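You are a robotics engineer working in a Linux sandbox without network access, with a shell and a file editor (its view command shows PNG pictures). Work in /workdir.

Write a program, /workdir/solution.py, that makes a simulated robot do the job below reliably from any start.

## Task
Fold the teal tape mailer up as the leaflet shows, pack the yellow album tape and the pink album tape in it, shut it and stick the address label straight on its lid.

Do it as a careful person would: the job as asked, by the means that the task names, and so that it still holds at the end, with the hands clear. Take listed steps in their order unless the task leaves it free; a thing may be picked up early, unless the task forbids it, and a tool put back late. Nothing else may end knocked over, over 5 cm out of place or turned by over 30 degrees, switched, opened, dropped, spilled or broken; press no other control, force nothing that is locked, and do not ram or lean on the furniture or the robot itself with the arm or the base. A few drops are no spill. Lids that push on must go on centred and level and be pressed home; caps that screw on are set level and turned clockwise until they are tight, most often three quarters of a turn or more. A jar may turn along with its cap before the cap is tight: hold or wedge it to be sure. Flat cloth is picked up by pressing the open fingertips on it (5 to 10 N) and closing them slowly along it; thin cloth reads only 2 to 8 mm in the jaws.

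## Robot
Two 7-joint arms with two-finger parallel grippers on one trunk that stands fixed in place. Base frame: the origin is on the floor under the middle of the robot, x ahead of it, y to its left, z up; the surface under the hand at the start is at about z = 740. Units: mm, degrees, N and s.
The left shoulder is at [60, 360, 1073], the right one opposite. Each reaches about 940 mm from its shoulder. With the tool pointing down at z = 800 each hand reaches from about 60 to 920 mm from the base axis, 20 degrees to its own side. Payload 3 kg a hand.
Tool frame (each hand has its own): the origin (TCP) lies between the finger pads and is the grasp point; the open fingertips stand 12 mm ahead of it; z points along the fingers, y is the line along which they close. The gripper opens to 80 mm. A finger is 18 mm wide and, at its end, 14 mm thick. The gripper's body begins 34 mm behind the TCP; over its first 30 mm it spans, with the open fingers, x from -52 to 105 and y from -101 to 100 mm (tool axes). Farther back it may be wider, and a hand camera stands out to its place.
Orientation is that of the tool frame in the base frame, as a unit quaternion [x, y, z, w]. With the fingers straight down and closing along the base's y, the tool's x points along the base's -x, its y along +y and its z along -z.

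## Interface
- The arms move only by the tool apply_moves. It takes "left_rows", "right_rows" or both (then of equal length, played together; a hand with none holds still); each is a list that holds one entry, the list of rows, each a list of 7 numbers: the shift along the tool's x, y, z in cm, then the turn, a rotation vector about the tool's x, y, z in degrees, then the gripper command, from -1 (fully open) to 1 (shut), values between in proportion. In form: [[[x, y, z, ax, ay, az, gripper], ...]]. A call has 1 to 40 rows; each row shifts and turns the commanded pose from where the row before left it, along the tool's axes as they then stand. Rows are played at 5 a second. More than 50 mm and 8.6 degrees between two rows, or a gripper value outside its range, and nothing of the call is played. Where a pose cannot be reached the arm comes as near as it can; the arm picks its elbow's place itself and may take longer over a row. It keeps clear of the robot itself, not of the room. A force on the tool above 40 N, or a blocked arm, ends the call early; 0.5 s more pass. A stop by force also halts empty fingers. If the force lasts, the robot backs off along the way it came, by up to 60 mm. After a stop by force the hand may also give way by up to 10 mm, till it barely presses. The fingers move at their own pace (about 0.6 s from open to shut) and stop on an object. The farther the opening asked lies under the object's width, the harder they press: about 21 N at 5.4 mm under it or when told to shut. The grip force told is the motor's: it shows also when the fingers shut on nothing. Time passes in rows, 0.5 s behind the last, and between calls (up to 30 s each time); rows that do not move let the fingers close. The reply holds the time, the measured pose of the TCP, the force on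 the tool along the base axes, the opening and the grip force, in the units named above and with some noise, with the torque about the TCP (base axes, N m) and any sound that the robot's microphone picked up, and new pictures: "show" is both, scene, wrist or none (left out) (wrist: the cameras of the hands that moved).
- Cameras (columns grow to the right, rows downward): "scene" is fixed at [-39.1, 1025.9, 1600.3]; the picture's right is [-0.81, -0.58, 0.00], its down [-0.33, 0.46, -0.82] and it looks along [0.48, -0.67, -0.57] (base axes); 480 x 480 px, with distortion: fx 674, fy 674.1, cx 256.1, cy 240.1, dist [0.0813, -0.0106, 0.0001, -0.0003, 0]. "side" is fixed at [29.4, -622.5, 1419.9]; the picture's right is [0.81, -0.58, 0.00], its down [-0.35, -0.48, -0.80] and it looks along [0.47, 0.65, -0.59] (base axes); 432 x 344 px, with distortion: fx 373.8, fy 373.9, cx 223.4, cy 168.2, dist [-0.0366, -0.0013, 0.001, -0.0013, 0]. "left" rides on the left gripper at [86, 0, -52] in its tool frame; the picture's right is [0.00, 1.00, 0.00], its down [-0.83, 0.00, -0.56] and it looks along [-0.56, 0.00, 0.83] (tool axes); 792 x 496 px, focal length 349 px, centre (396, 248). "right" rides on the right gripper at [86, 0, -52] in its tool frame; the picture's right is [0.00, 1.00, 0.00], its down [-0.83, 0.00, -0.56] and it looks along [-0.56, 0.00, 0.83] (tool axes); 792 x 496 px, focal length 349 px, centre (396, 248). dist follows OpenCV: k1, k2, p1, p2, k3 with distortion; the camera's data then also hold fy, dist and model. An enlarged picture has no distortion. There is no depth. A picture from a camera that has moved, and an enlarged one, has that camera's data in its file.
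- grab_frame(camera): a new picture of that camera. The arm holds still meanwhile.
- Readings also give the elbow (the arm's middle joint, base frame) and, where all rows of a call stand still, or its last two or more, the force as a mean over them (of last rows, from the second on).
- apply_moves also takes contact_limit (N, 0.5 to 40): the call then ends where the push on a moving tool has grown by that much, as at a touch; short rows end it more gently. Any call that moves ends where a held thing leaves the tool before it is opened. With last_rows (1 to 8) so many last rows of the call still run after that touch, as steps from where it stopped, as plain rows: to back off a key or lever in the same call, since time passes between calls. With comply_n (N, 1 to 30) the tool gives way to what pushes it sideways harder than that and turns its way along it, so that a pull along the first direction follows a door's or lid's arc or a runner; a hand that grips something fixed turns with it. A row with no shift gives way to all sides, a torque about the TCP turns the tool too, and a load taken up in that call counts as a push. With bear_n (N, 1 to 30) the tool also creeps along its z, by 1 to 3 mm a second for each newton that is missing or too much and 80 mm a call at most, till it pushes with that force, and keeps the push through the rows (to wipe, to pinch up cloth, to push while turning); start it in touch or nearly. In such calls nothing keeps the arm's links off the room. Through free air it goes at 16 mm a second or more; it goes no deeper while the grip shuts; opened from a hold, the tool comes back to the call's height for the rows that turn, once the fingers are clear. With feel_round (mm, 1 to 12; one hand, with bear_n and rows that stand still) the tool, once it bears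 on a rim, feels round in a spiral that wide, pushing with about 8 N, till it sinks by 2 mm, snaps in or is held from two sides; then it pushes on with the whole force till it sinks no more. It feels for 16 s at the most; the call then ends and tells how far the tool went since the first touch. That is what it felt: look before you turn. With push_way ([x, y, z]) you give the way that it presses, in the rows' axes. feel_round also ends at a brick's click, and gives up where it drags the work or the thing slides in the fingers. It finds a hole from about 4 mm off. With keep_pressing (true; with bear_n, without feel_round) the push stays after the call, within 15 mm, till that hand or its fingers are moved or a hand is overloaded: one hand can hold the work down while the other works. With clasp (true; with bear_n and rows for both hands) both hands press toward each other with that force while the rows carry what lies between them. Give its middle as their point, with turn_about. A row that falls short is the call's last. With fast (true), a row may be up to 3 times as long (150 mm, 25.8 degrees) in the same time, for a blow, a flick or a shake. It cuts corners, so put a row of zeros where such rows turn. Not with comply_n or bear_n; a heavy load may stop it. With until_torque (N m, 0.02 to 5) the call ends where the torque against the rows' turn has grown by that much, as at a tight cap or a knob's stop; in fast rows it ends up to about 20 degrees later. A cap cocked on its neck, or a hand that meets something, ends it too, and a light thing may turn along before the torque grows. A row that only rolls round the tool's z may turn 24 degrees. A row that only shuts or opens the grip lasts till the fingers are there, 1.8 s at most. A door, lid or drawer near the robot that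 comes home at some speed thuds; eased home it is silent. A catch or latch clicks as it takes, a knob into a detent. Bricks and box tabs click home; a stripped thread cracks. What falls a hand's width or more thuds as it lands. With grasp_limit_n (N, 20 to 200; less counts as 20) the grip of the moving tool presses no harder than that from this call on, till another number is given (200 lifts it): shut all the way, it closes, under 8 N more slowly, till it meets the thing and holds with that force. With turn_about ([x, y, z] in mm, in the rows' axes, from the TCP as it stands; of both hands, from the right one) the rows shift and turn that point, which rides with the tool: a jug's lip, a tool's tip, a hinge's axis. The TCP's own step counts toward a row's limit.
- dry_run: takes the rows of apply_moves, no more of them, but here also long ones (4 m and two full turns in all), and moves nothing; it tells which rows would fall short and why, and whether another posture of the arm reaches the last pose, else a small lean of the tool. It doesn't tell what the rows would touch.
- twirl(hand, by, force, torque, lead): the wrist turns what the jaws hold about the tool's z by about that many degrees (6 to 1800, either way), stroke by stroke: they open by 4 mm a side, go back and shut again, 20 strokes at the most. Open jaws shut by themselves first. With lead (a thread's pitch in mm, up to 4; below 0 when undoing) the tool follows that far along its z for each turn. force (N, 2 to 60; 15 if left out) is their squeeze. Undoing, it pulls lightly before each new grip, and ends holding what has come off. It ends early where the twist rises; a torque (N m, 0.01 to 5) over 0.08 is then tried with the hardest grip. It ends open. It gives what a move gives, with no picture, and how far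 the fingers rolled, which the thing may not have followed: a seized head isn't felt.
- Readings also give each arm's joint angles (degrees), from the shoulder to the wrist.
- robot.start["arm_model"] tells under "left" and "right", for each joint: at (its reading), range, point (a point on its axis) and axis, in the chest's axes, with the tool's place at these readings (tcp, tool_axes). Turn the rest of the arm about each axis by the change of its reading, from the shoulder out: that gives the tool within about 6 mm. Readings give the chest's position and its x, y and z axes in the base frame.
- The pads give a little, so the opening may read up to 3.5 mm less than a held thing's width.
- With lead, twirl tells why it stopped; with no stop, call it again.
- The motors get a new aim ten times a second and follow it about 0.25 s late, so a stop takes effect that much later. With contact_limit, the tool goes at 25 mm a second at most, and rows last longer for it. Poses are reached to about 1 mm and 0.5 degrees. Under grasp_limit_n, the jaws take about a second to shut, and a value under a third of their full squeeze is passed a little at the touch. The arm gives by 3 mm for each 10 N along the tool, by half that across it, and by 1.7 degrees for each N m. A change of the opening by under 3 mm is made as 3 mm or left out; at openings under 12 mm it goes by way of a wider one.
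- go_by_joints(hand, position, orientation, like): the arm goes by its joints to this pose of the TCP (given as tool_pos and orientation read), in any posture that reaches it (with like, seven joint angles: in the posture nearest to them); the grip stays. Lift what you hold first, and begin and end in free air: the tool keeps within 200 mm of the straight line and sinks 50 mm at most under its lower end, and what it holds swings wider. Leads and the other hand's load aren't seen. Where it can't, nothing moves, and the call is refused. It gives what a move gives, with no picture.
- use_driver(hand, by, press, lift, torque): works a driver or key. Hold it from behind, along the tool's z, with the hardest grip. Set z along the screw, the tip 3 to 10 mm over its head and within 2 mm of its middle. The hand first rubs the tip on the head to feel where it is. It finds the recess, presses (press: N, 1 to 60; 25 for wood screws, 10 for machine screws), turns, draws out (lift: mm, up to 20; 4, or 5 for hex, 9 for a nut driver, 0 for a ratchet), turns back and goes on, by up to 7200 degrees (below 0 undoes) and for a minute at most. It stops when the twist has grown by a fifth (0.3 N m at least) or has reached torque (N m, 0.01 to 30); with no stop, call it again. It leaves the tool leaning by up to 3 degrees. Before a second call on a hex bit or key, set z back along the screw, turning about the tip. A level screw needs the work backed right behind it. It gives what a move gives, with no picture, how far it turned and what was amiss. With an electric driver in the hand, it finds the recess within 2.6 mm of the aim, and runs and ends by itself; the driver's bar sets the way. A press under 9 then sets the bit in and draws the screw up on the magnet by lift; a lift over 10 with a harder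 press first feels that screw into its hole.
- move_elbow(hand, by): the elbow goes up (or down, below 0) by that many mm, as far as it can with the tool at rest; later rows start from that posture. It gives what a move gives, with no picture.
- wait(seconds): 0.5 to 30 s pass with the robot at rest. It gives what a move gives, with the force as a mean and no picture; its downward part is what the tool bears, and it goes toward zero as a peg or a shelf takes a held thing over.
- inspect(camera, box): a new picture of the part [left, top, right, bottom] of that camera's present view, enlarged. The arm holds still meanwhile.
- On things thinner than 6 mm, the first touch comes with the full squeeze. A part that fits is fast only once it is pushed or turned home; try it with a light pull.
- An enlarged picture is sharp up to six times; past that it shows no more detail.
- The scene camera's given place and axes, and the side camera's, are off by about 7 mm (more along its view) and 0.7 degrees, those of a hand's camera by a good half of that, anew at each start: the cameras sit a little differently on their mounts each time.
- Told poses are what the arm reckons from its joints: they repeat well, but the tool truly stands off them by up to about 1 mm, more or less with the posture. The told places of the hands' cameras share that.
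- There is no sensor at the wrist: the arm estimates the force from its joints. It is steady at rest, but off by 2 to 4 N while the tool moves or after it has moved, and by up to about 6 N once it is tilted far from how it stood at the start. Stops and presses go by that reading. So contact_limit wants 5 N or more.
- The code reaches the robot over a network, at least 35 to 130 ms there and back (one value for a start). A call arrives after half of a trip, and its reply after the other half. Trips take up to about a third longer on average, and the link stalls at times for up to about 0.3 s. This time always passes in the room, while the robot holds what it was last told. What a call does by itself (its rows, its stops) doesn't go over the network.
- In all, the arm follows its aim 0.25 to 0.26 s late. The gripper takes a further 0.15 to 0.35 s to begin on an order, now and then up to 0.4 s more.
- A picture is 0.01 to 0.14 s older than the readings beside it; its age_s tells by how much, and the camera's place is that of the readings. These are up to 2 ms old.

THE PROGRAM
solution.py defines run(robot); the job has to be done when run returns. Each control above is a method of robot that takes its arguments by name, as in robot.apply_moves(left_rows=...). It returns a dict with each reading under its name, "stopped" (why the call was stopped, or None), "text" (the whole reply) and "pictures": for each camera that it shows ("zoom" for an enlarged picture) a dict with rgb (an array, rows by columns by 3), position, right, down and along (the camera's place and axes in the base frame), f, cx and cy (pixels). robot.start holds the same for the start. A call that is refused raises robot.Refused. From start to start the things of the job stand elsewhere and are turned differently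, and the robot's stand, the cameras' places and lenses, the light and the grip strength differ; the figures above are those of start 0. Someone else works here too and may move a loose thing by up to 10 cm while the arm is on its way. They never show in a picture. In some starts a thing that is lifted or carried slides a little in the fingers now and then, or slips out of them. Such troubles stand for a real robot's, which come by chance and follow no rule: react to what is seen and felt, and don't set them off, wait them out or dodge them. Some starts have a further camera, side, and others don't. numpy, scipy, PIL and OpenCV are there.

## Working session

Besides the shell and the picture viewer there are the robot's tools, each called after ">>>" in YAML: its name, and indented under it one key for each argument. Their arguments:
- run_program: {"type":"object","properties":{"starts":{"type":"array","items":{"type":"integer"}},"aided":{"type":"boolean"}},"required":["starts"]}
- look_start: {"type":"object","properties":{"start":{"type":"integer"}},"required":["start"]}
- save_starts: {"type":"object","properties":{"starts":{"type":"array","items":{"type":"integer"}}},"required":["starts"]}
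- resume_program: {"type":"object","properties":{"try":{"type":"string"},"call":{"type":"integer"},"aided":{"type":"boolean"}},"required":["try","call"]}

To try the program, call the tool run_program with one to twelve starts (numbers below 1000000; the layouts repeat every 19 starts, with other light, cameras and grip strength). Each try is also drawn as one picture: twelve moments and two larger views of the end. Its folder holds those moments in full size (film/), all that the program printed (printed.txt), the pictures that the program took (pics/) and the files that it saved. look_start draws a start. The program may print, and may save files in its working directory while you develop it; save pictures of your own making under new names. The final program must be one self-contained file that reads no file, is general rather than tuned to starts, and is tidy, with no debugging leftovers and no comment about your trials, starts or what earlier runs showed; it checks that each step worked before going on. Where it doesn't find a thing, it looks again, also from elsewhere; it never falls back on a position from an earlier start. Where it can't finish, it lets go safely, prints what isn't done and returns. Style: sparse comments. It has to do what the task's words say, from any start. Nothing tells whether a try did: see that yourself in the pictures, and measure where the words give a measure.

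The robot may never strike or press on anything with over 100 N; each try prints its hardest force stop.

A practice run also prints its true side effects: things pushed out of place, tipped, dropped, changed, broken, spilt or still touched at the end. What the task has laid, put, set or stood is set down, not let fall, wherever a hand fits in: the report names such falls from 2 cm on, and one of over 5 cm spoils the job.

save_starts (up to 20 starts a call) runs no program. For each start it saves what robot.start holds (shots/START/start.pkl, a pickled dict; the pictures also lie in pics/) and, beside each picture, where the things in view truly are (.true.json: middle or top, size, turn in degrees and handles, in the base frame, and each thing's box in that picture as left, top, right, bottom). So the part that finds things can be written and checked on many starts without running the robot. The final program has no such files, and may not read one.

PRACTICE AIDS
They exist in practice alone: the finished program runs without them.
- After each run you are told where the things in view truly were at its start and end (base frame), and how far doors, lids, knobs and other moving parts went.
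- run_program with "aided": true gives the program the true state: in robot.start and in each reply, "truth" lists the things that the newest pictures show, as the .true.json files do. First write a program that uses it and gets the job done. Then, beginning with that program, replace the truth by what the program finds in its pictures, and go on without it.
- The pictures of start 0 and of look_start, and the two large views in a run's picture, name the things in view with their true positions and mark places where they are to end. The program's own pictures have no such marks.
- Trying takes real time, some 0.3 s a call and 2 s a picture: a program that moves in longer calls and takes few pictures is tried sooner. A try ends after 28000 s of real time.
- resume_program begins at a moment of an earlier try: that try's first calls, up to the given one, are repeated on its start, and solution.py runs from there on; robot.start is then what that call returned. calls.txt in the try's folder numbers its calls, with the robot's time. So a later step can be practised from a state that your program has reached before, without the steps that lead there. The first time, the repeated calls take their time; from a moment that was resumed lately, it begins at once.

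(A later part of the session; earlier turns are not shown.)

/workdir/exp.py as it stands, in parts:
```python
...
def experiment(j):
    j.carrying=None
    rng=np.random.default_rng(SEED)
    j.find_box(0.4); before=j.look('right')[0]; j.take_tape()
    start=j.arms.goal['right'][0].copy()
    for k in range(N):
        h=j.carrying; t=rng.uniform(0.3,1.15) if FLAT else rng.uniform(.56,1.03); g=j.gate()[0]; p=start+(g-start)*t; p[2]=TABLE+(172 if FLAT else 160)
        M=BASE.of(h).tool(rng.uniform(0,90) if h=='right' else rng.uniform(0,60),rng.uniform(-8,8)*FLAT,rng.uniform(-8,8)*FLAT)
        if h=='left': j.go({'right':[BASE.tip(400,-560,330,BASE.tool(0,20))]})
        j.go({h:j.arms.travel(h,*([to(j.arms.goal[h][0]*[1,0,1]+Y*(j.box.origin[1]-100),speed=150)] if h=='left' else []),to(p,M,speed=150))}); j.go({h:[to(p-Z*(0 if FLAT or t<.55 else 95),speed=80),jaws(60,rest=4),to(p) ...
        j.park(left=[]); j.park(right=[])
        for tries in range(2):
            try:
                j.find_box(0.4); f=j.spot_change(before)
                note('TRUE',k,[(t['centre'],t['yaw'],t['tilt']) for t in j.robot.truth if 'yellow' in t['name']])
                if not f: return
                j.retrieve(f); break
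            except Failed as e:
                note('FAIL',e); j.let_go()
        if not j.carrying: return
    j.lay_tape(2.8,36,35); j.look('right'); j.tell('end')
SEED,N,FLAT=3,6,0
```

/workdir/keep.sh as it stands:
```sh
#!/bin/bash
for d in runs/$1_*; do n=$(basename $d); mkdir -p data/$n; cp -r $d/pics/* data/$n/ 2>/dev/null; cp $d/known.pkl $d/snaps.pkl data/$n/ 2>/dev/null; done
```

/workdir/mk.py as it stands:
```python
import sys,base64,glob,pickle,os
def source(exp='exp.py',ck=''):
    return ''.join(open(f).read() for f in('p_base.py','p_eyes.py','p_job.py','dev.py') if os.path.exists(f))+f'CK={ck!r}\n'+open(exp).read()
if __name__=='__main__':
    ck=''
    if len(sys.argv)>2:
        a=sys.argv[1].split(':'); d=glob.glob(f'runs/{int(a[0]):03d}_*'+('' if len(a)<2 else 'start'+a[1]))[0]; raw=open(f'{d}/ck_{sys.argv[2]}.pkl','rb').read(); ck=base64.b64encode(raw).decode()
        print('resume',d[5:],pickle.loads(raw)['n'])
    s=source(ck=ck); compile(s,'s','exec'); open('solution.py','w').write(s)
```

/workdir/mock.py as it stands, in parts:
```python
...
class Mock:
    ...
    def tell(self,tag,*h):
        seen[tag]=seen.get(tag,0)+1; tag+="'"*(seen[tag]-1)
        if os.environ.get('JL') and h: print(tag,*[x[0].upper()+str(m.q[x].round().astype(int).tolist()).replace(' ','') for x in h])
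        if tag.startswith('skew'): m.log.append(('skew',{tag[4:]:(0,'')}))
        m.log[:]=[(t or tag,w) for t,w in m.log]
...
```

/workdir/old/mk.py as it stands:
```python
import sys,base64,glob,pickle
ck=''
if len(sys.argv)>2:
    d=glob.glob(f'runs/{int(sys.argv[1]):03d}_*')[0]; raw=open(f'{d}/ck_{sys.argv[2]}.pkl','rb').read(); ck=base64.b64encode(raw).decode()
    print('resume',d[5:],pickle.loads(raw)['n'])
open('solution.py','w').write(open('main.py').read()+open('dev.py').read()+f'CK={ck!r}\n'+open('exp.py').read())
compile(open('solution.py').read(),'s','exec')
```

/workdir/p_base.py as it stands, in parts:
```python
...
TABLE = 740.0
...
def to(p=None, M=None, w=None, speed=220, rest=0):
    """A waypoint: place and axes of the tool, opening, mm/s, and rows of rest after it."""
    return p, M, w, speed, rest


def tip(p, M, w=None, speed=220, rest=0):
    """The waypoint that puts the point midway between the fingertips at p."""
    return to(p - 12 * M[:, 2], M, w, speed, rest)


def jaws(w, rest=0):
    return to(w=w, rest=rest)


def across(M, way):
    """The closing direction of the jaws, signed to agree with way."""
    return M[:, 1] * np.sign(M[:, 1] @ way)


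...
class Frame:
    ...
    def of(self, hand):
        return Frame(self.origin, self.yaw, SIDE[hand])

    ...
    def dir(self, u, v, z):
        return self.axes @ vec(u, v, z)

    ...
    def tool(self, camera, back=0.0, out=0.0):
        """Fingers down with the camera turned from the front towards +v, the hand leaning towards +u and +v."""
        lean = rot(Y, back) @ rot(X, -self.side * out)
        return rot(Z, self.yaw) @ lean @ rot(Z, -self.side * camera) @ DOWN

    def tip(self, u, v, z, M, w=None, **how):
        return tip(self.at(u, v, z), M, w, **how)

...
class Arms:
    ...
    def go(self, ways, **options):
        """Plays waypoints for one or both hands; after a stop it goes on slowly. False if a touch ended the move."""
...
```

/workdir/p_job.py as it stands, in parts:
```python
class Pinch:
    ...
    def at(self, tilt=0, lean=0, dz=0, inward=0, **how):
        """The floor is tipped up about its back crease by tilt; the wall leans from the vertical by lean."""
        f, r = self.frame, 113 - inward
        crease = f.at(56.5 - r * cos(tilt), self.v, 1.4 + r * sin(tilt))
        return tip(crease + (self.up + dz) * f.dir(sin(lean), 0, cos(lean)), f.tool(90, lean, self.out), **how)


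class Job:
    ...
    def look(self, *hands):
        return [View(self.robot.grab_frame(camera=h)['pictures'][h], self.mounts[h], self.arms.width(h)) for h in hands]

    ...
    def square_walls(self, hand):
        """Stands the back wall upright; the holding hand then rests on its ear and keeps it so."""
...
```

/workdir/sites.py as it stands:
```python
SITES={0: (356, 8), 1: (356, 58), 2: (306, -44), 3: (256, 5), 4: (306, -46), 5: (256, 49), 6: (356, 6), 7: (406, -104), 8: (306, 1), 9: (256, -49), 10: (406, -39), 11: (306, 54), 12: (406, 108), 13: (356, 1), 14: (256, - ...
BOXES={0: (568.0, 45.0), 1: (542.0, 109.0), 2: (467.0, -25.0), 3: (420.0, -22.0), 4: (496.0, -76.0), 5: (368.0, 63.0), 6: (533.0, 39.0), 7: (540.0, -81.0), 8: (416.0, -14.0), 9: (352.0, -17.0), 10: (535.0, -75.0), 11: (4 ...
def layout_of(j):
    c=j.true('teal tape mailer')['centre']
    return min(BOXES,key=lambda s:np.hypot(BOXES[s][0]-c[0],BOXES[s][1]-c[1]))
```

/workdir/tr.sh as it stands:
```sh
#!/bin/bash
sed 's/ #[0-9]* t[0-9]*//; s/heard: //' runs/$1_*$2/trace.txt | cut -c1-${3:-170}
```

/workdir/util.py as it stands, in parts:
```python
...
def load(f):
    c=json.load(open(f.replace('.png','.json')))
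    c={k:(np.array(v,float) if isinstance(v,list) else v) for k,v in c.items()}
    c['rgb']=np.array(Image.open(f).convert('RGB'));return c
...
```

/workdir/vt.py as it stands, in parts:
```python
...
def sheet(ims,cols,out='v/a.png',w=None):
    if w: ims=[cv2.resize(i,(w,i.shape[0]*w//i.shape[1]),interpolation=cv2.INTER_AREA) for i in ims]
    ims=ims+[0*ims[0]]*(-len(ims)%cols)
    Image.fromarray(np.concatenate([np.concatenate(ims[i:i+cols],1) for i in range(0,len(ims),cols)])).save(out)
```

>>> resume_program:
  try: "091_start118"
  call: 106
  aided: true

```text
start 118: the program ran to its end; ended at 607 s after 179 calls; force stops 0; side effects: none; picture: runs/096_start118/film.png
truly, at the start (base frame, mm): teal tape mailer middle [496.0, -76.0, 741.0], turned -85.0 degrees; yellow album tape middle [464.0, -345.0, 783.0], turned 172.0 degrees; teal tape mailer inside top [500.0, -75.0, 743.0], turned -85.0 degrees; pink album tape middle [454.0, -415.0, 783.0], turned 172.0 degrees; address label middle [415.0, 279.0, 815.0], turned -87.0 degrees; teal tape mailer left inner wall middle [480.0, 110.0, 741.0], turned to 0.0 degrees (shut 90.0, open 0.0); teal tape mailer left wall top middle [483.0, 77.0, 741.0], turned to 0.0 degrees (shut 90.0, open 0.0); teal tape mailer left outer wall middle [486.0, 43.0, 741.0], turned to -0.0 degrees (shut 90.0, open 0.0); teal tape mailer left back ear middle [572.0, 41.0, 741.0], turned to 0.0 degrees (shut 90.0, open 0.0); label feeder middle [453.0, 281.0, 777.0], turned -87.0 degrees; teal tape mailer left front ear middle [401.0, 27.0, 741.0], turned to -0.0 degrees (shut 90.0, open 0.0); teal tape mailer left lid wing middle [660.0, 38.0, 741.0], turned to 0.0 degrees (shut 90.0,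 open 0.0); tape holder middle [459.0, -380.0, 751.0], turned 172.0 degrees; teal tape mailer back wall middle [582.0, -69.0, 741.0], turned to -0.0 degrees (shut 90.0, open 0.0); power tube middle [535.0, -557.0, 794.0], turned -90.0 degrees; preamp tube middle [470.0, -557.0, 780.0], turned -90.0 degrees
truly, at the end (base frame, mm): teal tape mailer middle [435.0, 6.0, 741.0], turned -92.0 degrees; yellow album tape middle [441.0, 22.0, 751.0], turned -91.0 degrees; teal tape mailer inside top [439.0, 6.0, 743.0], turned -92.0 degrees; pink album tape middle [454.0, -415.0, 783.0], turned 172.0 degrees; address label middle [415.0, 279.0, 815.0], turned -87.0 degrees; teal tape mailer tuck flap middle [507.0, 4.0, 938.0], turned to 1.0 degrees (shut 90.0, open 0.0); teal tape mailer left lid wing middle [502.0, 103.0, 858.0], turned to -1.4 degrees (shut 90.0, open 0.0); teal tape mailer left wall top middle [438.0, 91.0, 803.0], turned to 81.3 degrees (shut 90.0, open 0.0); teal tape mailer right lid wing middle [490.0, -95.0, 858.0], turned to 12.7 degrees (shut 90.0, open 0.0); teal tape mailer lid middle [498.0, 4.0, 857.0], turned to -6.2 degrees (shut 90.0, open 0.0); label feeder middle [453.0, 281.0, 777.0], turned -87.0 degrees; teal tape mailer left front ear middle [407.0, 92.0, 771.0], turned to 89.5 degrees (shut 90.0, open 0.0); teal tape mailer left outer wall middle [438.0, 94.0, 772.0], turned to 89.6 degrees (shut 90.0, open 0.0); teal tape mailer left inner wall middle [438.0, 87.0, 774.0], turned to 97.9 degrees (shut 90.0, open 0.0); teal tape mailer left back ear middle [470.0, 90.0, 771.0], turned to 89.5 degrees (shut 90.0, open 0.0); teal tape mailer right wall top middle [432.0, -79.0, 803.0], turned to 87.1 degrees (shut 90.0, open 0.0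)
truly, parts that move: teal tape mailer left inner wall turns from 90 (shut) to 0 (open) degrees: 0 at the start, 0 to 97.9 on the way, 97.9 at the end; teal tape mailer left wall top turns from 90 (shut) to 0 (open) degrees: 0 at the start, 0 to 81.3 on the way, 81.3 at the end; teal tape mailer left outer wall turns from 90 (shut) to 0 (open) degrees: -0 at the start, -0 to 89.6 on the way, 89.6 at the end; teal tape mailer left back ear turns from 90 (shut) to 0 (open) degrees: 0 at the start, 0 to 89.5 on the way, 89.5 at the end; teal tape mailer left front ear turns from 90 (shut) to 0 (open) degrees: -0 at the start, -0 to 89.5 on the way, 89.5 at the end; teal tape mailer left lid wing turns from 90 (shut) to 0 (open) degrees: 0 at the start, -1.4 to 0 on the way, -1.4 at the end; teal tape mailer back wall turns from 90 (shut) to 0 (open) degrees: -0 at the start, -0 to 89.7 on the way, 89.7 at the end; teal tape mailer tuck flap turns from 90 (shut) to 0 (open) degrees: 1 at the start, 1 to 1 on the way, 1 at the end
end t607 box(0,-1,1) y-0 t0 lid=-6 liw=98 lwt=81 rlw=13 rwt=87 ~Y(6,15,11)y-89t180
```

```bash
cd /workdir; ./keep.sh 096 >/dev/null; ./tr.sh 096 118 90 | grep -v 'the mailer'
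```

```text
  > the holder with the tapes 0.93 (458,-380,-8) err(0.6,-0.1,0.1)
  > close tapes 1.04 0.99 (458,-380,-8) err(0.9,-0.3,-0.1)
tape R(22,-340,63.9) F(1,-0,1) w16.6 box(0,-1,1) y-0 t0 riw=92 rlw=9 rwt=87
  > change 0.80 (389,-252,24)
TRUE 0 [([391.0, -252.0, 748.0], -153.0, 180)]
  > loose False [-2. -1.  0. -0.  0.  1.] 0.43 (369,-292,159)
  > loose False [-9. -2. -2. -1. 11. -2.] 0.46 (369,-292,159)
  > loose True [-1.  1.  0. -0.  0. -2.] 0.94 (393,-252,29)
  > loose True [-1.  1.  0. -0.  0. -2.] 0.93 (393,-252,29)
picked R(-82,-264,3.8) F(0,-1,1) w69.7 box(0,-1,1) y-0 t0 lwt=81 riw=92 rlw=9 rwt=87
passed L(7,11,247.5) F(-1,-2,2) w16.6 R(-47,-0,229.6) F(1,-1,-1) w69.7 box(0,-1,1) y-0 t0 
  > change 0.79 (419,-155,120)
TRUE 1 [([420.0, -159.0, 748.0], 118.0, 180)]
  > loose False [-2. -1. -1.  0.  0.  2.] 0.57 (419,-135,195)
  > loose False [-15. -11. -31.   4.   8.   0.] 0.57 (419,-135,195)
  > loose True [-3. -1.  0. -0. -0. -2.] 0.98 (419,-155,120)
  > loose True [-2. -1. -1. -3. -2. -2.] 0.98 (419,-155,120)
picked R(1,-188,4.1) F(0,-0,2) w69.7 box(-1,5,1) y0 t0 lid=-7 riw=92 rlw=10 rwt=87
passed L(7,12,247.8) F(-1,-1,2) w16.6 R(-47,-1,230.5) F(0,-3,2) w69.5 box(-1,5,1) y0 t0 li
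  > change 0.79 (437,-189,102)
TRUE 2 [([437.0, -188.0, 748.0], -79.0, 180)]
  > loose False [ 2. -2. -1. -2. -1. -2.] 0.54 (405,-209,102)
  > loose False [ 19. -24. -54. -11.  -4.  -0.] 0.63 (405,-209,102)
  > loose True [-2. -1. -0. -1. -1. -1.] 1.00 (437,-185,102)
  > loose True [-2. -2. -1. -4. -2. -1.] 0.99 (437,-185,102)
picked R(5,-227,3.5) F(0,-0,2) w69.7 box(0,-0,1) y-0 t0 lid=-7 riw=92 rlw=10 rwt=87
passed L(7,11,248.3) F(-1,-2,2) w16.6 R(-47,-0,229.5) F(1,-1,-1) w69.7 box(0,-0,1) y-0 t0 
  > change 0.80 (443,-195,156)
TRUE 3 [([411.0, -219.0, 879.0], 140.0, 90)]
  > loose False [ 1.  0.  0.  0. -0.  1.] 0.55 (427,-155,221)
  > loose False [ -1.   6. -16.   8.  -5.   7.] 0.52 (427,-155,221)
  > loose True [ 0. -2.  0.  0. -0.  2.] 0.93 (447,-191,331)
  > loose True [ 0. -2.  0.  1. -1.  2.] 0.92 (447,-191,331)
picked R(39,-213,3.6) F(1,1,1) w69.5 box(-4,3,1) y-2 t0 lid=-6 lwt=81 riw=92 rlw=13 rwt=87
passed L(7,11,248.0) F(-0,-2,1) w16.6 R(-47,0,229.4) F(1,-1,-0) w69.5 box(-4,3,1) y-2 t0 l
  > change 0.79 (405,-150,108)
TRUE 4 [([406.0, -153.0, 748.0], -70.0, 180)]
  > loose False [ 1. -1. -0.  0.  0.  3.] 0.59 (365,-110,263)
  > loose False [  2.   3.  13.   4. -18.   5.] 0.68 (365,-110,263)
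  > loose True [-0.  2. -0. -1. -1.  2.] 1.00 (409,-150,108)
  > loose True [-0.  2. -1. -2. -3.  2.] 1.00 (409,-150,108)
picked R(-9,-195,3.3) F(0,-0,1) w69.7 box(0,-1,1) y-0 t0 lid=-6 liw=98 riw=92 rlw=13 rwt=8
passed L(7,11,247.8) F(-1,-2,3) w16.6 R(-47,0,229.9) F(2,-1,-1) w69.7 box(0,-1,1) y-0 t0 l
  > change 0.80 (345,-246,6)
TRUE 5 [([351.0, -249.0, 748.0], -173.0, 0)]
  > loose False [ 1. -2. -1.  0.  0.  1.] 0.51 (349,-254,161)
  > loose False [  4.  -2. -20.   4.  -1.  -4.] 0.53 (349,-254,161)
  > loose True [ 2. -2.  0. -0.  0.  1.] 0.95 (349,-246,6)
  > loose True [-4.  3. -9.  9. 13.  4.] 0.75 (349,-246,6)
picked R(-37,-252,4.3) F(0,-1,0) w69.5 box(0,-1,1) y-0 t0 lid=-6 lwt=81 riw=92 rlw=13 rwt=
passed L(-47,12,247.8) F(0,-3,1) w16.6 R(6,-0,229.4) F(1,-2,-1) w69.5 box(0,-1,1) y-0 t0 l
  > change 0.80 (465,-246,162)
TRUE 6 [([465.0, -249.0, 748.0], 162.0, 0)]
  > loose False [ 3. -0. -1.  0. -1. -2.] 0.60 (441,-286,312)
  > loose False [  6.   5. -20.   2.   0.  -4.] 0.61 (441,-286,312)
  > loose True [ 2.  3. -1.  0.  0.  0.] 0.95 (469,-246,162)
  > loose True [ 2.  2. -1. -0.  0.  0.] 0.96 (469,-246,162)
picked R(76,-264,3.2) F(0,-0,2) w69.5 box(0,-1,1) y-0 t0 lid=-6 lwt=81 riw=92 rlw=13 rwt=8
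passed L(7,12,248.0) F(-1,-2,0) w16.6 R(-48,0,229.8) F(1,-1,-0) w69.5 box(0,-1,1) y-0 t0 l
  > follow mailer 0.46 (435,8,-2) err(0.2,2.3,0.0)
in L(10,0,54.4) F(-2,-1,0) w16.6 box(0,-1,1) y-0 t0 lid=-6 liw=98 lwt=81 riw=92 rwt=87 ~Y(
out L(-46,182,325.2) F(0,-1,-0) w80.0 box(0,-1,1) y-0 t0 lid=-6 liw=98 lwt=81 rlw=13 rwt=8
end box(0,-1,1) y-0 t0 lid=-6 liw=98 lwt=81 rlw=13 rwt=87 ~Y(6,15,11)y-89t180
```

```bash
cd /workdir; ls runs | tail -3; python3 - <<'E'
s=open('e_drop.py').read()
s=s.replace("SEED,N,FLAT=2,7,1","SEED,N,FLAT=3,6,0").replace("p[2]=TABLE+172","p[2]=TABLE+(172 if FLAT else 160)")
s=s.replace("j.go({h:[jaws(60,rest=4)]})","j.go({h:[to(p-Z*(0 if FLAT or t<.55 else 95),speed=80),jaws(60,rest=4),to(p)]})")
s=s.replace("t=rng.uniform(0.3,1.15)","t=rng.uniform(0.3,1.15) if FLAT else rng.uniform(.56,1.03)")
open('e_drop.py','w').write(s)
E
cat sites.py e_drop.py > exp.py; python3 mk.py 91:114 tray
```

```text
094_start118
095_start118
096_start118
resume 091_start114 97
```

>>> resume_program:
  try: "091_start114"
  call: 97
  aided: true

```text
start 114: the program ran to its end; ended at 444 s after 127 calls; force stops 0; side effects: none; picture: runs/097_start114/film.png
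truly, at the start (base frame, mm): teal tape mailer middle [568.0, 45.0, 741.0], turned -91.0 degrees; yellow album tape middle [468.0, -349.0, 783.0], turned -136.0 degrees; teal tape mailer inside top [572.0, 45.0, 743.0], turned -91.0 degrees; pink album tape middle [516.0, -400.0, 783.0], turned -136.0 degrees; address label middle [470.0, 382.0, 815.0], turned -85.0 degrees; teal tape mailer left wall top middle [572.0, 198.0, 741.0], turned to 0.0 degrees (shut 90.0, open 0.0); teal tape mailer left inner wall middle [573.0, 231.0, 741.0], turned to 0.0 degrees (shut 90.0, open 0.0); teal tape mailer left outer wall middle [571.0, 164.0, 741.0], turned to -0.0 degrees (shut 90.0, open 0.0); teal tape mailer left front ear middle [485.0, 156.0, 741.0], turned to -0.0 degrees (shut 90.0, open 0.0); teal tape mailer left back ear middle [657.0, 153.0, 741.0], turned to 0.0 degrees (shut 90.0, open 0.0); label feeder middle [508.0, 385.0, 777.0], turned -85.0 degrees; pickup leaflet middle [776.0, -370.0, 873.0], turned 90.0 degrees; teal tape mailer front wall middle [482.0, 47.0, 741.0], turned to 0.0 degrees (shut 90.0, open 0.0); teal tape mailer back wall middle [656.0, 43.0, 741.0], turned to -0.0 degrees (shut 90.0, open 0.0); teal tape mailer left lid wing middle [744.0, 140.0, 741.0], turned to 0.0 degrees (shut 90.0, open 0.0); mailer leaflet middle [766.0, 390.0, 873.0], turned -88.0 degrees
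truly, at the end (base frame, mm): teal tape mailer middle [440.0, 40.0, 741.0], turned -90.0 degrees; yellow album tape middle [449.0, 39.0, 751.0], turned 90.0 degrees; teal tape mailer inside top [444.0, 40.0, 743.0], turned -90.0 degrees; pink album tape middle [516.0, -400.0, 783.0], turned -136.0 degrees; address label middle [470.0, 382.0, 815.0], turned -85.0 degrees; teal tape mailer left lid wing middle [502.0, 140.0, 858.0], turned to -0.8 degrees (shut 90.0, open 0.0); teal tape mailer tuck flap middle [507.0, 40.0, 939.0], turned to 1.0 degrees (shut 90.0, open 0.0); teal tape mailer left wall top middle [440.0, 125.0, 803.0], turned to 85.2 degrees (shut 90.0, open 0.0); teal tape mailer right lid wing middle [500.0, -59.0, 858.0], turned to 4.1 degrees (shut 90.0, open 0.0); teal tape mailer lid middle [501.0, 40.0, 857.0], turned to -3.4 degrees (shut 90.0, open 0.0); teal tape mailer left outer wall middle [440.0, 129.0, 772.0], turned to 89.6 degrees (shut 90.0, open 0.0); teal tape mailer left front ear middle [409.0, 125.0, 771.0], turned to 89.5 degrees (shut 90.0, open 0.0); teal tape mailer left inner wall middle [440.0, 122.0, 773.0], turned to 94.1 degrees (shut 90.0, open 0.0); teal tape mailer left back ear middle [472.0, 125.0, 771.0], turned to 89.5 degrees (shut 90.0, open 0.0); teal tape mailer right wall top middle [440.0, -45.0, 803.0], turned to 80.2 degrees (shut 90.0, open 0.0); label feeder middle [508.0, 385.0, 777.0], turned -85.0 degrees
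truly, parts that move: teal tape mailer left wall top turns from 90 (shut) to 0 (open) degrees: 0 at the start, 0 to 99.1 on the way, 85.2 at the end; teal tape mailer left inner wall turns from 90 (shut) to 0 (open) degrees: 0 at the start, 0 to 114 on the way, 94.1 at the end; teal tape mailer left outer wall turns from 90 (shut) to 0 (open) degrees: -0 at the start, -0 to 90.4 on the way, 89.6 at the end; teal tape mailer left front ear turns from 90 (shut) to 0 (open) degrees: -0 at the start, -0.8 to 150.9 on the way, 89.5 at the end; teal tape mailer left back ear turns from 90 (shut) to 0 (open) degrees: 0 at the start, 0 to 132.9 on the way, 89.5 at the end; teal tape mailer front wall turns from 90 (shut) to 0 (open) degrees: 0 at the start, -31.7 to 92.4 on the way, 90.2 at the end; teal tape mailer back wall turns from 90 (shut) to 0 (open) degrees: -0 at the start, -0 to 136.4 on the way, 89.3 at the end; teal tape mailer left lid wing turns from 90 (shut) to 0 (open) degrees: 0 at the start, -6.8 to 1.2 on the way, -0.8 at the end
end t444 box(-0,2,1) y-0 t0 lid=-3 liw=94 lwt=85 rlw=4 rwt=80 ~Y(9,1,11)y90t180
```

```bash
cd /workdir; n=$(ls runs | tail -1 | cut -c1-3); ./keep.sh $n >/dev/null; ./tr.sh $n 114 90 | grep -v 'the mailer'
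```

```text
  > the holder with the tapes 1.00 (491,-377,44) err(2.5,1.5,-0.4)
  > close tapes 0.95 0.99 (491,-377,44) err(2.0,1.1,-0.5)
tape R(26,-390,63.8) F(-1,-2,3) w16.7 box(-0,2,1) y-0 t0 lwt=85 rlw=4
  > change 0.79 (430,-217,18)
TRUE 0 [([428.0, -217.0, 775.0], -158.0, 90)]
  > loose False [-2. -1.  1.  0.  0. -2.] 0.98 (430,-217,23)
  > loose False [-2. -1.  1.  0.  0. -2.] 0.98 (430,-217,23)
  > loose True [ 1. -3.  0. -0.  0. -1.] 0.69 (414,-197,23)
  > loose True [ 3. -3. -1. -0.  4. -1.] 0.68 (414,-197,23)
picked R(-13,-258,56.6) F(-2,0,3) w16.7 box(-0,2,1) y-0 t0 riw=99 rlw=4 rwt=80
  > change 0.78 (424,-217,36)
TRUE 1 [([427.0, -217.0, 775.0], -141.0, 90)]
  > loose False [-1. -0.  1.  0.  0. -2.] 0.95 (428,-217,41)
  > loose False [-2. -0.  1.  0.  0. -2.] 0.94 (428,-217,41)
  > loose True [ 0.  1.  1. -0. -0. -2.] 0.71 (420,-201,41)
  > loose True [  0.  -1.   9. -12.  -2.  -2.] 0.69 (420,-201,41)
picked R(-14,-258,57.3) F(-3,-2,4) w16.7 box(-0,2,1) y-0 t0 riw=99 rlw=4 rwt=80
  > change 0.75 (406,-157,12)
TRUE 2 [([408.0, -151.0, 775.0], -170.0, 90)]
  > loose False [ 1.  1.  0.  0.  0. -2.] 0.94 (406,-153,12)
  > loose False [ 1.  1.  0.  0.  0. -2.] 0.94 (406,-153,12)
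  > loose True [-0.  1.  1.  0.  0. -1.] 0.63 (406,-153,12)
  > loose True [-5.  4. -3. 16. 14.  3.] 0.64 (406,-153,12)
picked R(-33,-191,56.5) F(-4,1,3) w16.7 box(-0,2,1) y-0 t0 lid=-3 riw=99 rlw=4 rwt=80
  > change 0.80 (412,-187,54)
TRUE 3 [([417.0, -184.0, 775.0], -128.0, 90)]
  > loose False [-3.  1.  0.  0.  0. -2.] 0.90 (420,-183,54)
  > loose False [-3.  1.  0.  0.  0. -2.] 0.90 (420,-183,54)
  > loose True [ 1.  1. -1. -0.  0. -1.] 0.66 (408,-167,54)
  > loose True [  4.  -2.   0. -18.  -8.  -3.] 0.65 (408,-167,54)
picked R(-24,-223,55.7) F(-2,-1,4) w16.7 box(-0,2,1) y-0 t0 lid=-3 riw=99 rlw=4 rwt=80
  ! 174 stopped in row 6 (right hand): the held thing left the tool; the commanded pose is
  > change 0.80 (472,-193,36)
TRUE 4 [([471.0, -194.0, 748.0], -145.0, 0)]
  > loose False [-2.  2. -0.  1.  1.  0.] 0.59 (456,-205,186)
  > loose False [ -7.  -0. -17.   1.   4.  -1.] 0.61 (456,-205,186)
  > loose True [-2. -2.  0. -0.  0. -1.] 0.91 (472,-193,36)
  > loose True [-8. -2.  0. -1. 11. -1.] 0.89 (472,-193,36)
picked R(-0,-256,4.9) F(-1,-1,4) w69.5 box(-0,2,1) y-0 t0 riw=99 rlw=4 rwt=80
passed L(7,12,247.9) F(2,-1,-1) w16.7 R(-47,-0,230.0) F(-3,0,2) w69.5 box(-0,2,1) y-0 t0 l
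  > change 0.80 (424,-217,120)
TRUE 5 [([422.0, -216.0, 775.0], 122.0, 90)]
  > loose False [-2. -2. -0. -0.  0.  1.] 0.93 (420,-217,120)
  > loose False [  0. -11.  -1.  -7.  -1.   2.] 0.81 (420,-217,120)
  > loose True [-1.  2. -1. -0.  0. -1.] 0.58 (396,-213,270)
  > loose True [  0.   1. -11.   3.  -6.   0.] 0.65 (396,-213,270)
picked R(-18,-257,55.9) F(-3,-1,5) w16.7 box(-0,2,1) y-0 t0 riw=99 rlw=4 rwt=80
  > follow mailer 0.51 (440,38,-0) err(-0.3,-2.0,-0.1)
  ! 220 stopped in row 5 (right hand): the force on the tool changed by as much as was ask
in R(10,-1,55.5) F(-4,-1,3) w16.3 box(-0,2,1) y-0 t0 lid=-3 liw=94 lwt=85 riw=99 rwt=80 ~Y
out R(-45,-274,324.8) F(-3,-1,2) w80.2 box(-0,2,1) y-0 t0 lid=-3 liw=94 lwt=85 rlw=4 rwt=8
end box(-0,2,1) y-0 t0 lid=-3 liw=94 lwt=85 rlw=4 rwt=80 ~Y(9,1,11)y90t180
```

```bash
cd /workdir; python3 - <<'E'
import pickle,glob
for s in (116,130):
    L=pickle.load(open(f'runs/091_start{s}/log.pkl','rb'))
    for i,(k,kw,o) in enumerate(L):
        if o['stopped'] and 'passed its limit' in o['stopped']:
            print(s,len(kw['right_rows'][0]),o['text'][:900]); print(L[i-1][2]['right_joint angles'],L[i+1][2]['right_joint angles'])
E
grep -h -A1 'passed its limit' runs/08[3-9]*/trace.txt runs/091*/trace.txt | cut -c1-100 | grep -v '^--'; grep -l 'passed its limit' runs/08[3-9]*/trace.txt runs/091*/trace.txt; cat t_j.py; python3 -c "
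from sites import SITES; print(SITES)"
```

```text
116 15 clock: 153.3
left_tool_pos: [414.2, 33.5, 777.4]
left_orientation: [0.686, 0.701, -0.161, 0.11]
left_force: [-3.5, -1.3, 0.0]
left_moment: [0.17, -0.48, -0.35]
left_width: 2.7
left_grip_force: 41.7
left_joint angles: [-45.2, 75.7, 66.0, 136.0, -91.0, 41.2, -3.3]
left_elbow: [335.0, 530.0, 1118.0]
right_tool_pos: [461.0, -195.2, 863.0]
right_orientation: [0.007, 0.996, 0.089, 0.0]
right_force: [1.1, -0.8, 1.3]
right_moment: [0.08, -0.04, 0.01]
right_width: 33.6
right_grip_force: 0.0
right_joint angles: [-73.3, 67.4, 83.5, 145.5, -77.7, 58.5, 68.2]
right_elbow: [223.0, -619.0, 1186.0]
right joints allow a turn about the tool's z of: [50.0, -270.0]
chest position: [-0.3, -0.2, 1073.0]
chest axes: [[1.0, 0.0, 0.0004], [0.0, 1.0, 0.0002], [-0.0004, -0.0002, 1.0]]
stops so far: 1, the hardest at 40 N
stopped in row 15 (right hand): the force on the tool passed its limit at 40 N (the readings a
[-85.3, 68.0, 91.2, 147.7, -71.4, 63.5, 58.6] [-69.8, 67.5, 83.1, 144.8, -78.6, 58.4, 70.7]
130 15 clock: 152.8
left_tool_pos: [371.5, 134.1, 777.9]
left_orientation: [0.681, 0.707, -0.155, 0.113]
left_force: [-2.1, 0.5, 2.5]
left_moment: [0.09, -0.36, 0.28]
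left_width: 2.9
left_grip_force: 37.4
left_joint angles: [-68.7, 78.5, 65.5, 151.4, -98.9, 47.1, -8.6]
left_elbow: [244.9, 628.1, 1102.0]
right_tool_pos: [418.0, -89.7, 864.0]
right_orientation: [0.004, 0.996, 0.086, 0.004]
right_force: [1.1, 0.1, 0.4]
right_moment: [-0.24, 0.15, 0.0]
right_width: 36.0
right_grip_force: 0.2
right_joint angles: [-57.0, 67.7, 83.4, 144.2, -81.1, 58.4, 84.5]
right_elbow: [290.2, -564.1, 1184.1]
right joints allow a turn about the tool's z of: [30.0, -290.0]
chest position: [0.9, 0.5, 1072.9]
chest axes: [[1.0, 0.0001, -0.0007], [-0.0001, 1.0, -0.0006], [0.0007, 0.0006, 1.0]]
stops so far: 1, the hardest at 42 N
stopped in row 15 (right hand): the force on the tool passed its limit at 42 N (the readin
[-71.2, 68.9, 91.2, 149.0, -75.1, 63.0, 75.0] [-54.1, 68.5, 82.6, 143.2, -81.6, 58.3, 85.8]
  ! 145 stopped in row 4 (right hand): the force on the tool passed its limit at 40 N (the reading
wsq #145 t363 L(55,59,125.8) F(0,6,-1) w8.6 box(0,-1,2) y1 t0 lid=-2 llw=166 lwt=84 riw=100 rlw=96 r
  ! 60 stopped in row 15 (right hand): the force on the tool passed its limit at 40 N (the readin
r90 #61 t161 R(0,-123,109.5) F(2,0,-1) w36.0 box(4,-1,8) y1 t4 fw=92 lbe=80 lfe=-2 low=3 rbe=89 rfe=
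  ! 51 stopped in row 14 (left hand): the force on the tool passed its limit at 48 N (the reading
  ! 52 stopped in row 9 (right hand): the force on the tool passed its limit at 43 N (the reading
fail #52 t120 L(-57,193,30.9) F(-0,5,2) w2.6 R(60,139,150.6) F(1,-4,1) w79.5 box(5,143,2) y7 t0 bw=8
  ! 53 stopped in row 13 (left hand): the force on the tool passed its limit at 51 N (the reading
  ! 54 stopped in row 7 (left hand): the force on the tool passed its limit at 42 N (the readings
  ! 27 stopped in row 15 (right hand): the force on the tool passed its limit at 40 N (the readin
  ! 28 stopped in row 2 (right hand): the force on the tool passed its limit at 40 N (the reading
stood #28 t52 L(100,21,7.9) F(0,-0,2) w80.0 R(-58,-60,32.4) F(-1,1,2) w2.8 box(-1,-1,2) y0 t0 fw=89
  ! 88 stopped in row 4 (left hand): the force on the tool passed its limit at 40 N (the readings
press #89 t233 L(1,90,17.7) F(-2,-5,32) w14.2 box(0,2,2) y1 t0 tab(81.5,0.7)o89.6 liw=87 lwt=93 riw=
  ! 28 stopped in row 9 (right hand): the force on the tool passed its limit at 40 N (the reading
stood #28 t53 L(100,21,7.5) F(-3,-0,3) w80.0 R(-57,-60,32.9) F(-1,2,2) w2.8 box(-1,-1,2) y0 t0 fw=89
  ! 161 stopped in row 6 (left hand): the force on the tool passed its limit at 51 N (the readings
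shut #162 t398 L(-51,26,67.0) F(-4,3,25) w79.2 box(4,5,1) y2 t0 lid=88 llw=98 riw=96 rlw=96 rwt=83 t
  ! 38 stopped in row 9 (left hand): the force on the tool passed its limit at 40 N (the readings
be #39 t87 L(60,105,40.4) F(-1,-2,0) w80.0 box(-1,0,2) y0 t1 bw=66
  ! 106 stopped in row 3 (left hand): the force on the tool passed its limit at 44 N (the readings
  ! 107 stopped in row 6 (left hand): the force on the tool passed its limit at 45 N (the readings
press #107 t281 L(1,89,20.0) F(2,-0,-1) w14.5 box(0,2,2) y0 t0 tab(80.1,3.2)o89.8 liw=109 lwt=70 riw
  ! 109 stopped in row 3 (left hand): the force on the tool passed its limit at 40 N (the readings
  ! 110 stopped in row 6 (left hand): the force on the tool passed its limit at 43 N (the readings
press #110 t295 L(0,89,19.9) F(0,-0,0) w14.2 box(-1,4,2) y1 t0 tab(78.3,3.3)o89.7 liw=107 lwt=70 riw
  ! 64 stopped in row 15 (right hand): the force on the tool passed its limit at 40 N (the readin
r90 #65 t155 R(-8,-123,109.5) F(-2,0,1) w36.1 box(3,-2,7) y1 t3 fw=92 lbe=74 lfe=-2 low=2 rbe=89 rfe
  ! 63 stopped in row 15 (right hand): the force on the tool passed its limit at 42 N (the readin
r90 #64 t155 R(-9,-123,109.6) F(0,-1,1) w36.0 box(5,7,5) y1 t3 fw=91 lbe=79 rbe=89 rfe=89 riw=2 rlw=
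runs/083_start66/trace.txt
runs/083_start67/trace.txt
runs/083_start68/trace.txt
runs/083_start72/trace.txt
runs/086_start68/trace.txt
runs/086_start72/trace.txt
runs/086_start88/trace.txt
runs/088_start100/trace.txt
runs/088_start107/trace.txt
runs/088_start110/trace.txt
runs/091_start116/trace.txt
runs/091_start130/trace.txt
import pickle,sys,numpy as np
for d,a,b,h in [x.split(':') for x in sys.argv[1:]]:
    L=pickle.load(open(f'runs/{d}/log.pkl','rb')); print(d); last=None
    for k,kw,o in L:
        if float(a)<=o['clock']<=float(b):
            q=np.round(o[h+'_joint angles']).astype(int).tolist()
            if q!=last: print(f"t{o['clock']:.0f}",k[:5],np.round(o[h+'_tool_pos']).astype(int).tolist(),q,np.round(o[h+'_elbow']).astype(int).tolist())
            last=q
{0: (356, 8), 1: (356, 58), 2: (306, -44), 3: (256, 5), 4: (306, -46), 5: (256, 49), 6: (356, 6), 7: (406, -104), 8: (306, 1), 9: (256, -49), 10: (406, -39), 11: (306, 54), 12: (406, 108), 13: (356, 1), 14: (256, -92), 15: (206, -100), 16: (256, 53), 17: (306, 55), 18: (356, 10)}
```

```bash
cd /workdir; cat > e_roll.py <<'E'
def experiment(j):
    hand='right'; j.square_walls(hand)
    f = j.box.of(hand)
    def inner(v, z, w, out=10, **how):
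        M = f.tool(0, 0, out)
        return tip(f.at(-np.clip(z / 10 - 2, 0, 8), v, z) + (w / 2 + 7) * across(M, f.dir(0, 1, 0)), M, w, **how)
    j.go({hand: [inner(200, 110, 0, 0), inner(192, 76, 0, 0), inner(169, 88, 0, 5, speed=80), inner(150, 101, 14, speed=60),
                        inner(132, 109, 25, speed=60), inner(114, 113, 36, speed=50, rest=1)]})
    j.look('right','left'); j.tell('a',hand,'left')
    for v in (110,106,102,98):
        j.go({hand:[inner(v,114,36,speed=40)]}); j.look('right'); j.tell(f'v{v}',hand,'left')
    j.look('left')
E
cat sites.py e_roll.py > exp.py; python3 mk.py 91:116 raised
```

```text
resume 091_start116 60
```

>>> resume_program:
  try: "091_start116"
  call: 60
  aided: true

```text
start 116: the program ran to its end; ended at 156 s after 15 calls; force stops 0; side effects: tape mailer front is still touched; tape mailer right inner is still touched; tape mailer left back ear is still touched; picture: runs/098_start116/film.png
truly, at the start (base frame, mm): teal tape mailer middle [467.0, -25.0, 741.0], turned -100.0 degrees; yellow album tape middle [525.0, -407.0, 783.0], turned 100.0 degrees; teal tape mailer inside top [471.0, -25.0, 743.0], turned -100.0 degrees; pink album tape middle [456.0, -419.0, 783.0], turned 100.0 degrees; address label middle [462.0, 330.0, 815.0], turned -60.0 degrees; teal tape mailer right inner wall middle [435.0, -208.0, 741.0], turned to 0.0 degrees (shut 90.0, open 0.0); tape holder middle [490.0, -413.0, 751.0], turned 100.0 degrees; teal tape mailer right wall top middle [441.0, -175.0, 741.0], turned to 0.0 degrees (shut 90.0, open 0.0); teal tape mailer left back ear middle [570.0, 69.0, 741.0], turned to 0.0 degrees (shut 90.0, open 0.0); teal tape mailer right outer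 wall middle [446.0, -142.0, 741.0], turned to -0.0 degrees (shut 90.0, open 0.0); teal tape mailer left lid wing middle [654.0, 44.0, 741.0], turned to 0.0 degrees (shut 90.0, open 0.0); mailer leaflet middle [711.0, 331.0, 873.0], turned -90.0 degrees; teal tape mailer right back ear middle [532.0, -148.0, 741.0], turned to 0.0 degrees (shut 90.0, open 0.0); teal tape mailer left wall top middle [493.0, 126.0, 741.0], turned to 0.0 degrees (shut 90.0, open 0.0); teal tape mailer left inner wall middle [498.0, 159.0, 741.0], turned to 0.0 degrees (shut 90.0, open 0.0); teal tape mailer left outer wall middle [487.0, 93.0, 741.0], turned to -0.0 degrees (shut 90.0, open 0.0)
truly, at the end (base frame, mm): teal tape mailer middle [466.0, -51.0, 747.0], turned -90.0 degrees; yellow album tape middle [525.0, -407.0, 783.0], turned 100.0 degrees; teal tape mailer inside top [470.0, -51.0, 748.0], turned -90.0 degrees; pink album tape middle [456.0, -419.0, 783.0], turned 100.0 degrees; address label middle [462.0, 330.0, 815.0], turned -60.0 degrees; teal tape mailer left front ear middle [411.0, 60.0, 775.0], turned to -1.5 degrees (shut 90.0, open 0.0); teal tape mailer right inner wall middle [471.0, -139.0, 847.0], turned to 2.6 degrees (shut 90.0, open 0.0); teal tape mailer right wall top middle [470.0, -141.0, 814.0], turned to 3.1 degrees (shut 90.0, open 0.0); teal tape mailer front wall middle [412.0, -50.0, 779.0], turned to 92.4 degrees (shut 90.0, open 0.0); teal tape mailer left outer wall middle [466.0, 68.0, 744.0], turned to 2.1 degrees (shut 90.0, open 0.0); teal tape mailer right lid wing middle [533.0, -146.0, 864.0], turned to 8.4 degrees (shut 90.0, open 0.0); teal tape mailer right outer wall middle [468.0, -140.0, 780.0], turned to 86.2 degrees (shut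 90.0, open 0.0); teal tape mailer left back ear middle [499.0, 41.0, 772.0], turned to 77.0 degrees (shut 90.0, open 0.0); teal tape mailer right front ear middle [438.0, -135.0, 779.0], turned to 89.4 degrees (shut 90.0, open 0.0); teal tape mailer left wall top middle [465.0, 102.0, 744.0], turned to -0.0 degrees (shut 90.0, open 0.0); teal tape mailer right back ear middle [500.0, -135.0, 777.0], turned to 89.3 degrees (shut 90.0, open 0.0)
truly, parts that move: teal tape mailer right inner wall turns from 90 (shut) to 0 (open) degrees: 0 at the start, -0.4 to 9.3 on the way, 2.6 at the end; teal tape mailer right wall top turns from 90 (shut) to 0 (open) degrees: 0 at the start, 0 to 9.2 on the way, 3.1 at the end; teal tape mailer left back ear turns from 90 (shut) to 0 (open) degrees: 0 at the start, -0.1 to 125.3 on the way, 77 at the end; teal tape mailer right outer wall turns from 90 (shut) to 0 (open) degrees: -0 at the start, -1.1 to 99.9 on the way, 86.2 at the end; teal tape mailer left lid wing turns from 90 (shut) to 0 (open) degrees: 0 at the start, -7.3 to 0.2 on the way, -1 at the end; teal tape mailer right back ear turns from 90 (shut) to 0 (open) degrees: 0 at the start, -0.2 to 132.5 on the way, 89.3 at the end; teal tape mailer left wall top turns from 90 (shut) to 0 (open) degrees: 0 at the start, 0 to 0 on the way, -0 at the end; teal tape mailer left inner wall turns from 90 (shut) to 0 (open) degrees: 0 at the start, 0 to 0 on the way, -0 at the end
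```

```bash
cd /workdir; ./tr.sh 098 116 220; python3 - <<'E'
from vt import *
F=sorted(glob.glob('runs/098_start116/pics/*_[lr]*.png'))[-7:]
print(F)
sheet([np.array(Image.open(f).convert('RGB')) for f in (F[0],F[1],F[-2],F[-1])],2)
E
```

```text
u97 R(41,-29,203.5) F(-0,-0,1) w0.0 L(-60,69,23.7) F(-2,-1,0) w2.7 box(-1,0,2) y0 t1 bw=92 fw=81 lbe=70 lfe=-2 lid=7
lean7 L(-54,69,27.4) F(-4,-2,4) w2.7 box(0,-1,4) y0 t2 bw=92 fw=92 lbe=70 lfe=-2 lid=10 llw=-7 tuck=7
square L(-54,69,27.6) F(-3,-1,7) w2.7 box(0,-2,4) y0 t3 bw=92 fw=92 lbe=71 lfe=-2
a R(-5,-148,110.3) F(1,-29,8) w33.0 L(-52,76,26.2) F(-3,24,6) w2.9 box(3,5,7) y0 t3 fw=92 lbe=72 lfe=-2 low=3 rbe=88 rfe=89 riw=9 rlw=6 row=61 rwt=9
v110 R(-7,-135,111.4) F(3,-1,4) w36.1 L(-54,70,26.5) F(-4,4,8) w2.7 box(0,-1,5) y0 t2 fw=92 lbe=76 lfe=-2 low=2 rbe=89 rlw=8 row=82
v106 R(-8,-131,110.0) F(-1,-2,2) w36.1 L(-53,69,27.6) F(-2,-0,8) w2.7 box(1,-2,7) y0 t3 fw=92 lbe=77 lfe=-2 low=2 riw=2 rlw=8 row=83 rwt=3
v102 R(-8,-127,110.2) F(-1,-2,2) w36.1 L(-53,69,27.7) F(-2,-1,8) w2.7 box(1,-2,7) y0 t3 fw=92 lbe=77 lfe=-2 low=2 riw=3 rlw=8 row=84 rwt=3
v98 R(-8,-123,109.6) F(-1,-1,2) w36.1 L(-53,69,27.7) F(-2,-1,9) w2.7 box(1,-2,7) y0 t3 fw=92 lbe=77 lfe=-2 low=2 riw=3 rlw=8 row=86 rwt=3
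['runs/098_start116/pics/088_right.png', 'runs/098_start116/pics/089_left.png', 'runs/098_start116/pics/091_right.png', 'runs/098_start116/pics/093_right.png', 'runs/098_start116/pics/095_right.png', 'runs/098_start116/pics/097_right.png', 'runs/098_start116/pics/098_left.png']
```

View /workdir/v/a.png

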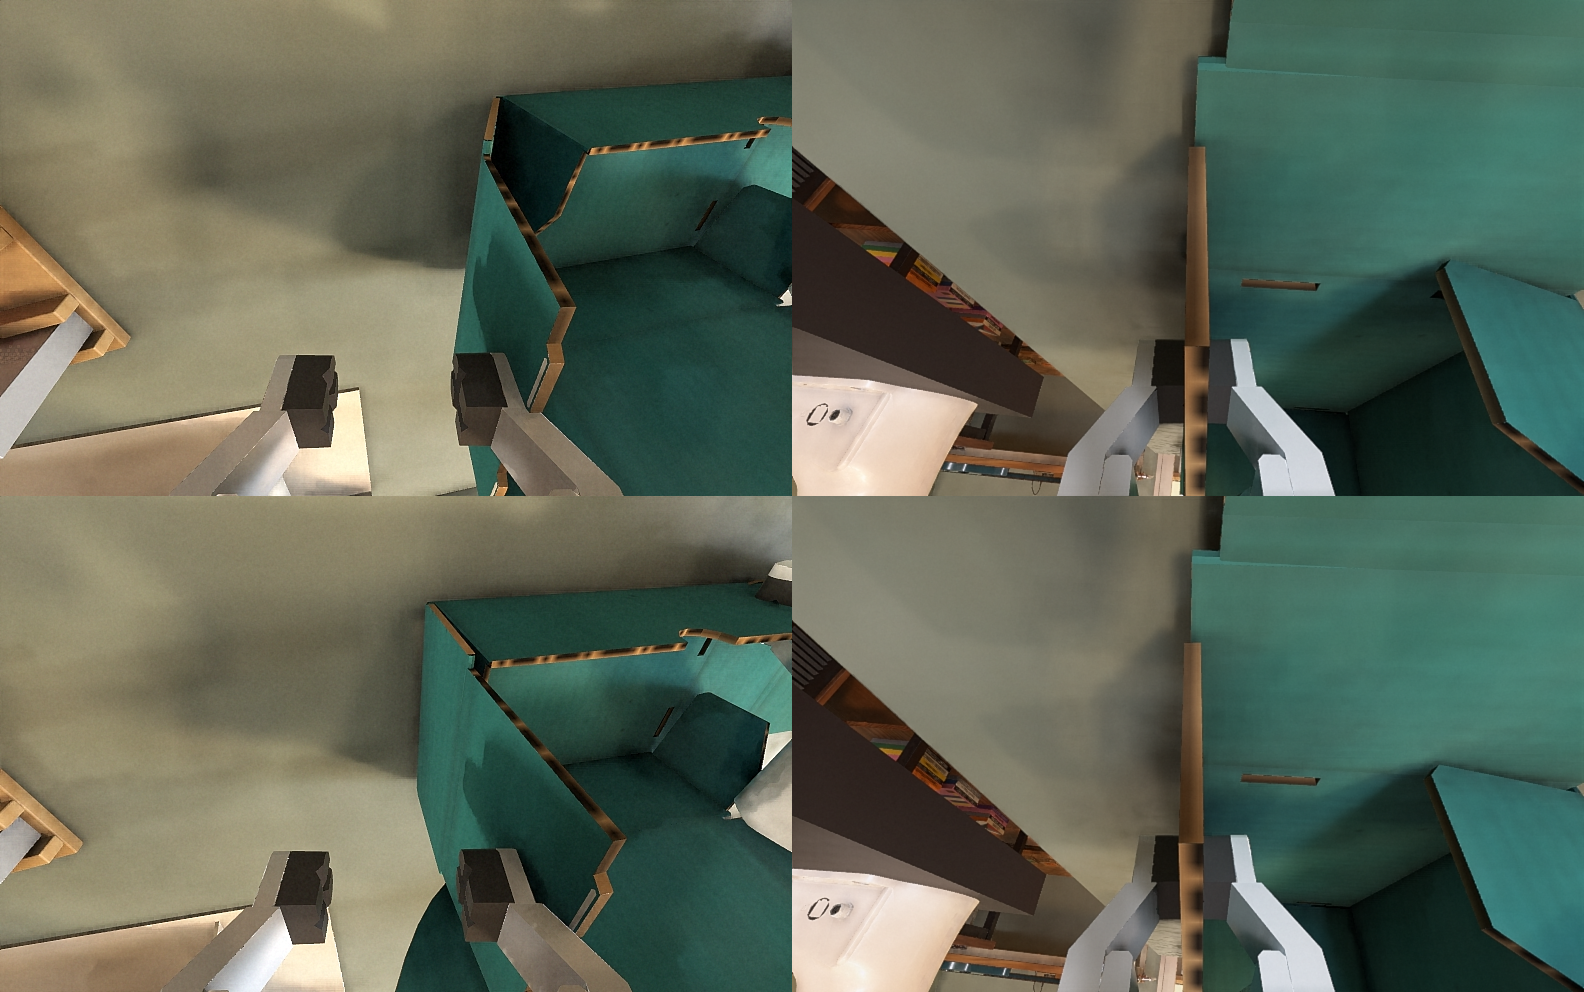

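```bash
cd /workdir; sed -i 's/f.at(-np.clip(z \/ 10 - 2, 0, 8), v, z)/f.at(-np.interp(z, (20, 85, 105), (0, 7, 22)), v, z)/' e_roll.py; cat >> e_roll.py <<'E'
    for c in ((86, 108, 36), (77, 96, 36), (63, 85, 36), (52, 68, 36, 8),(47, 47, 39, 4), (50, 36, 36, 0), (52, 23, 36, -5)):
        j.go({hand:[inner(*c,speed=35,rest=1)]}); j.look('right'); j.tell(f'v{c[:2]}',hand,'left')
E
cat sites.py e_roll.py > exp.py; python3 mk.py 91:116 raised
```

```text
resume 091_start116 60
```

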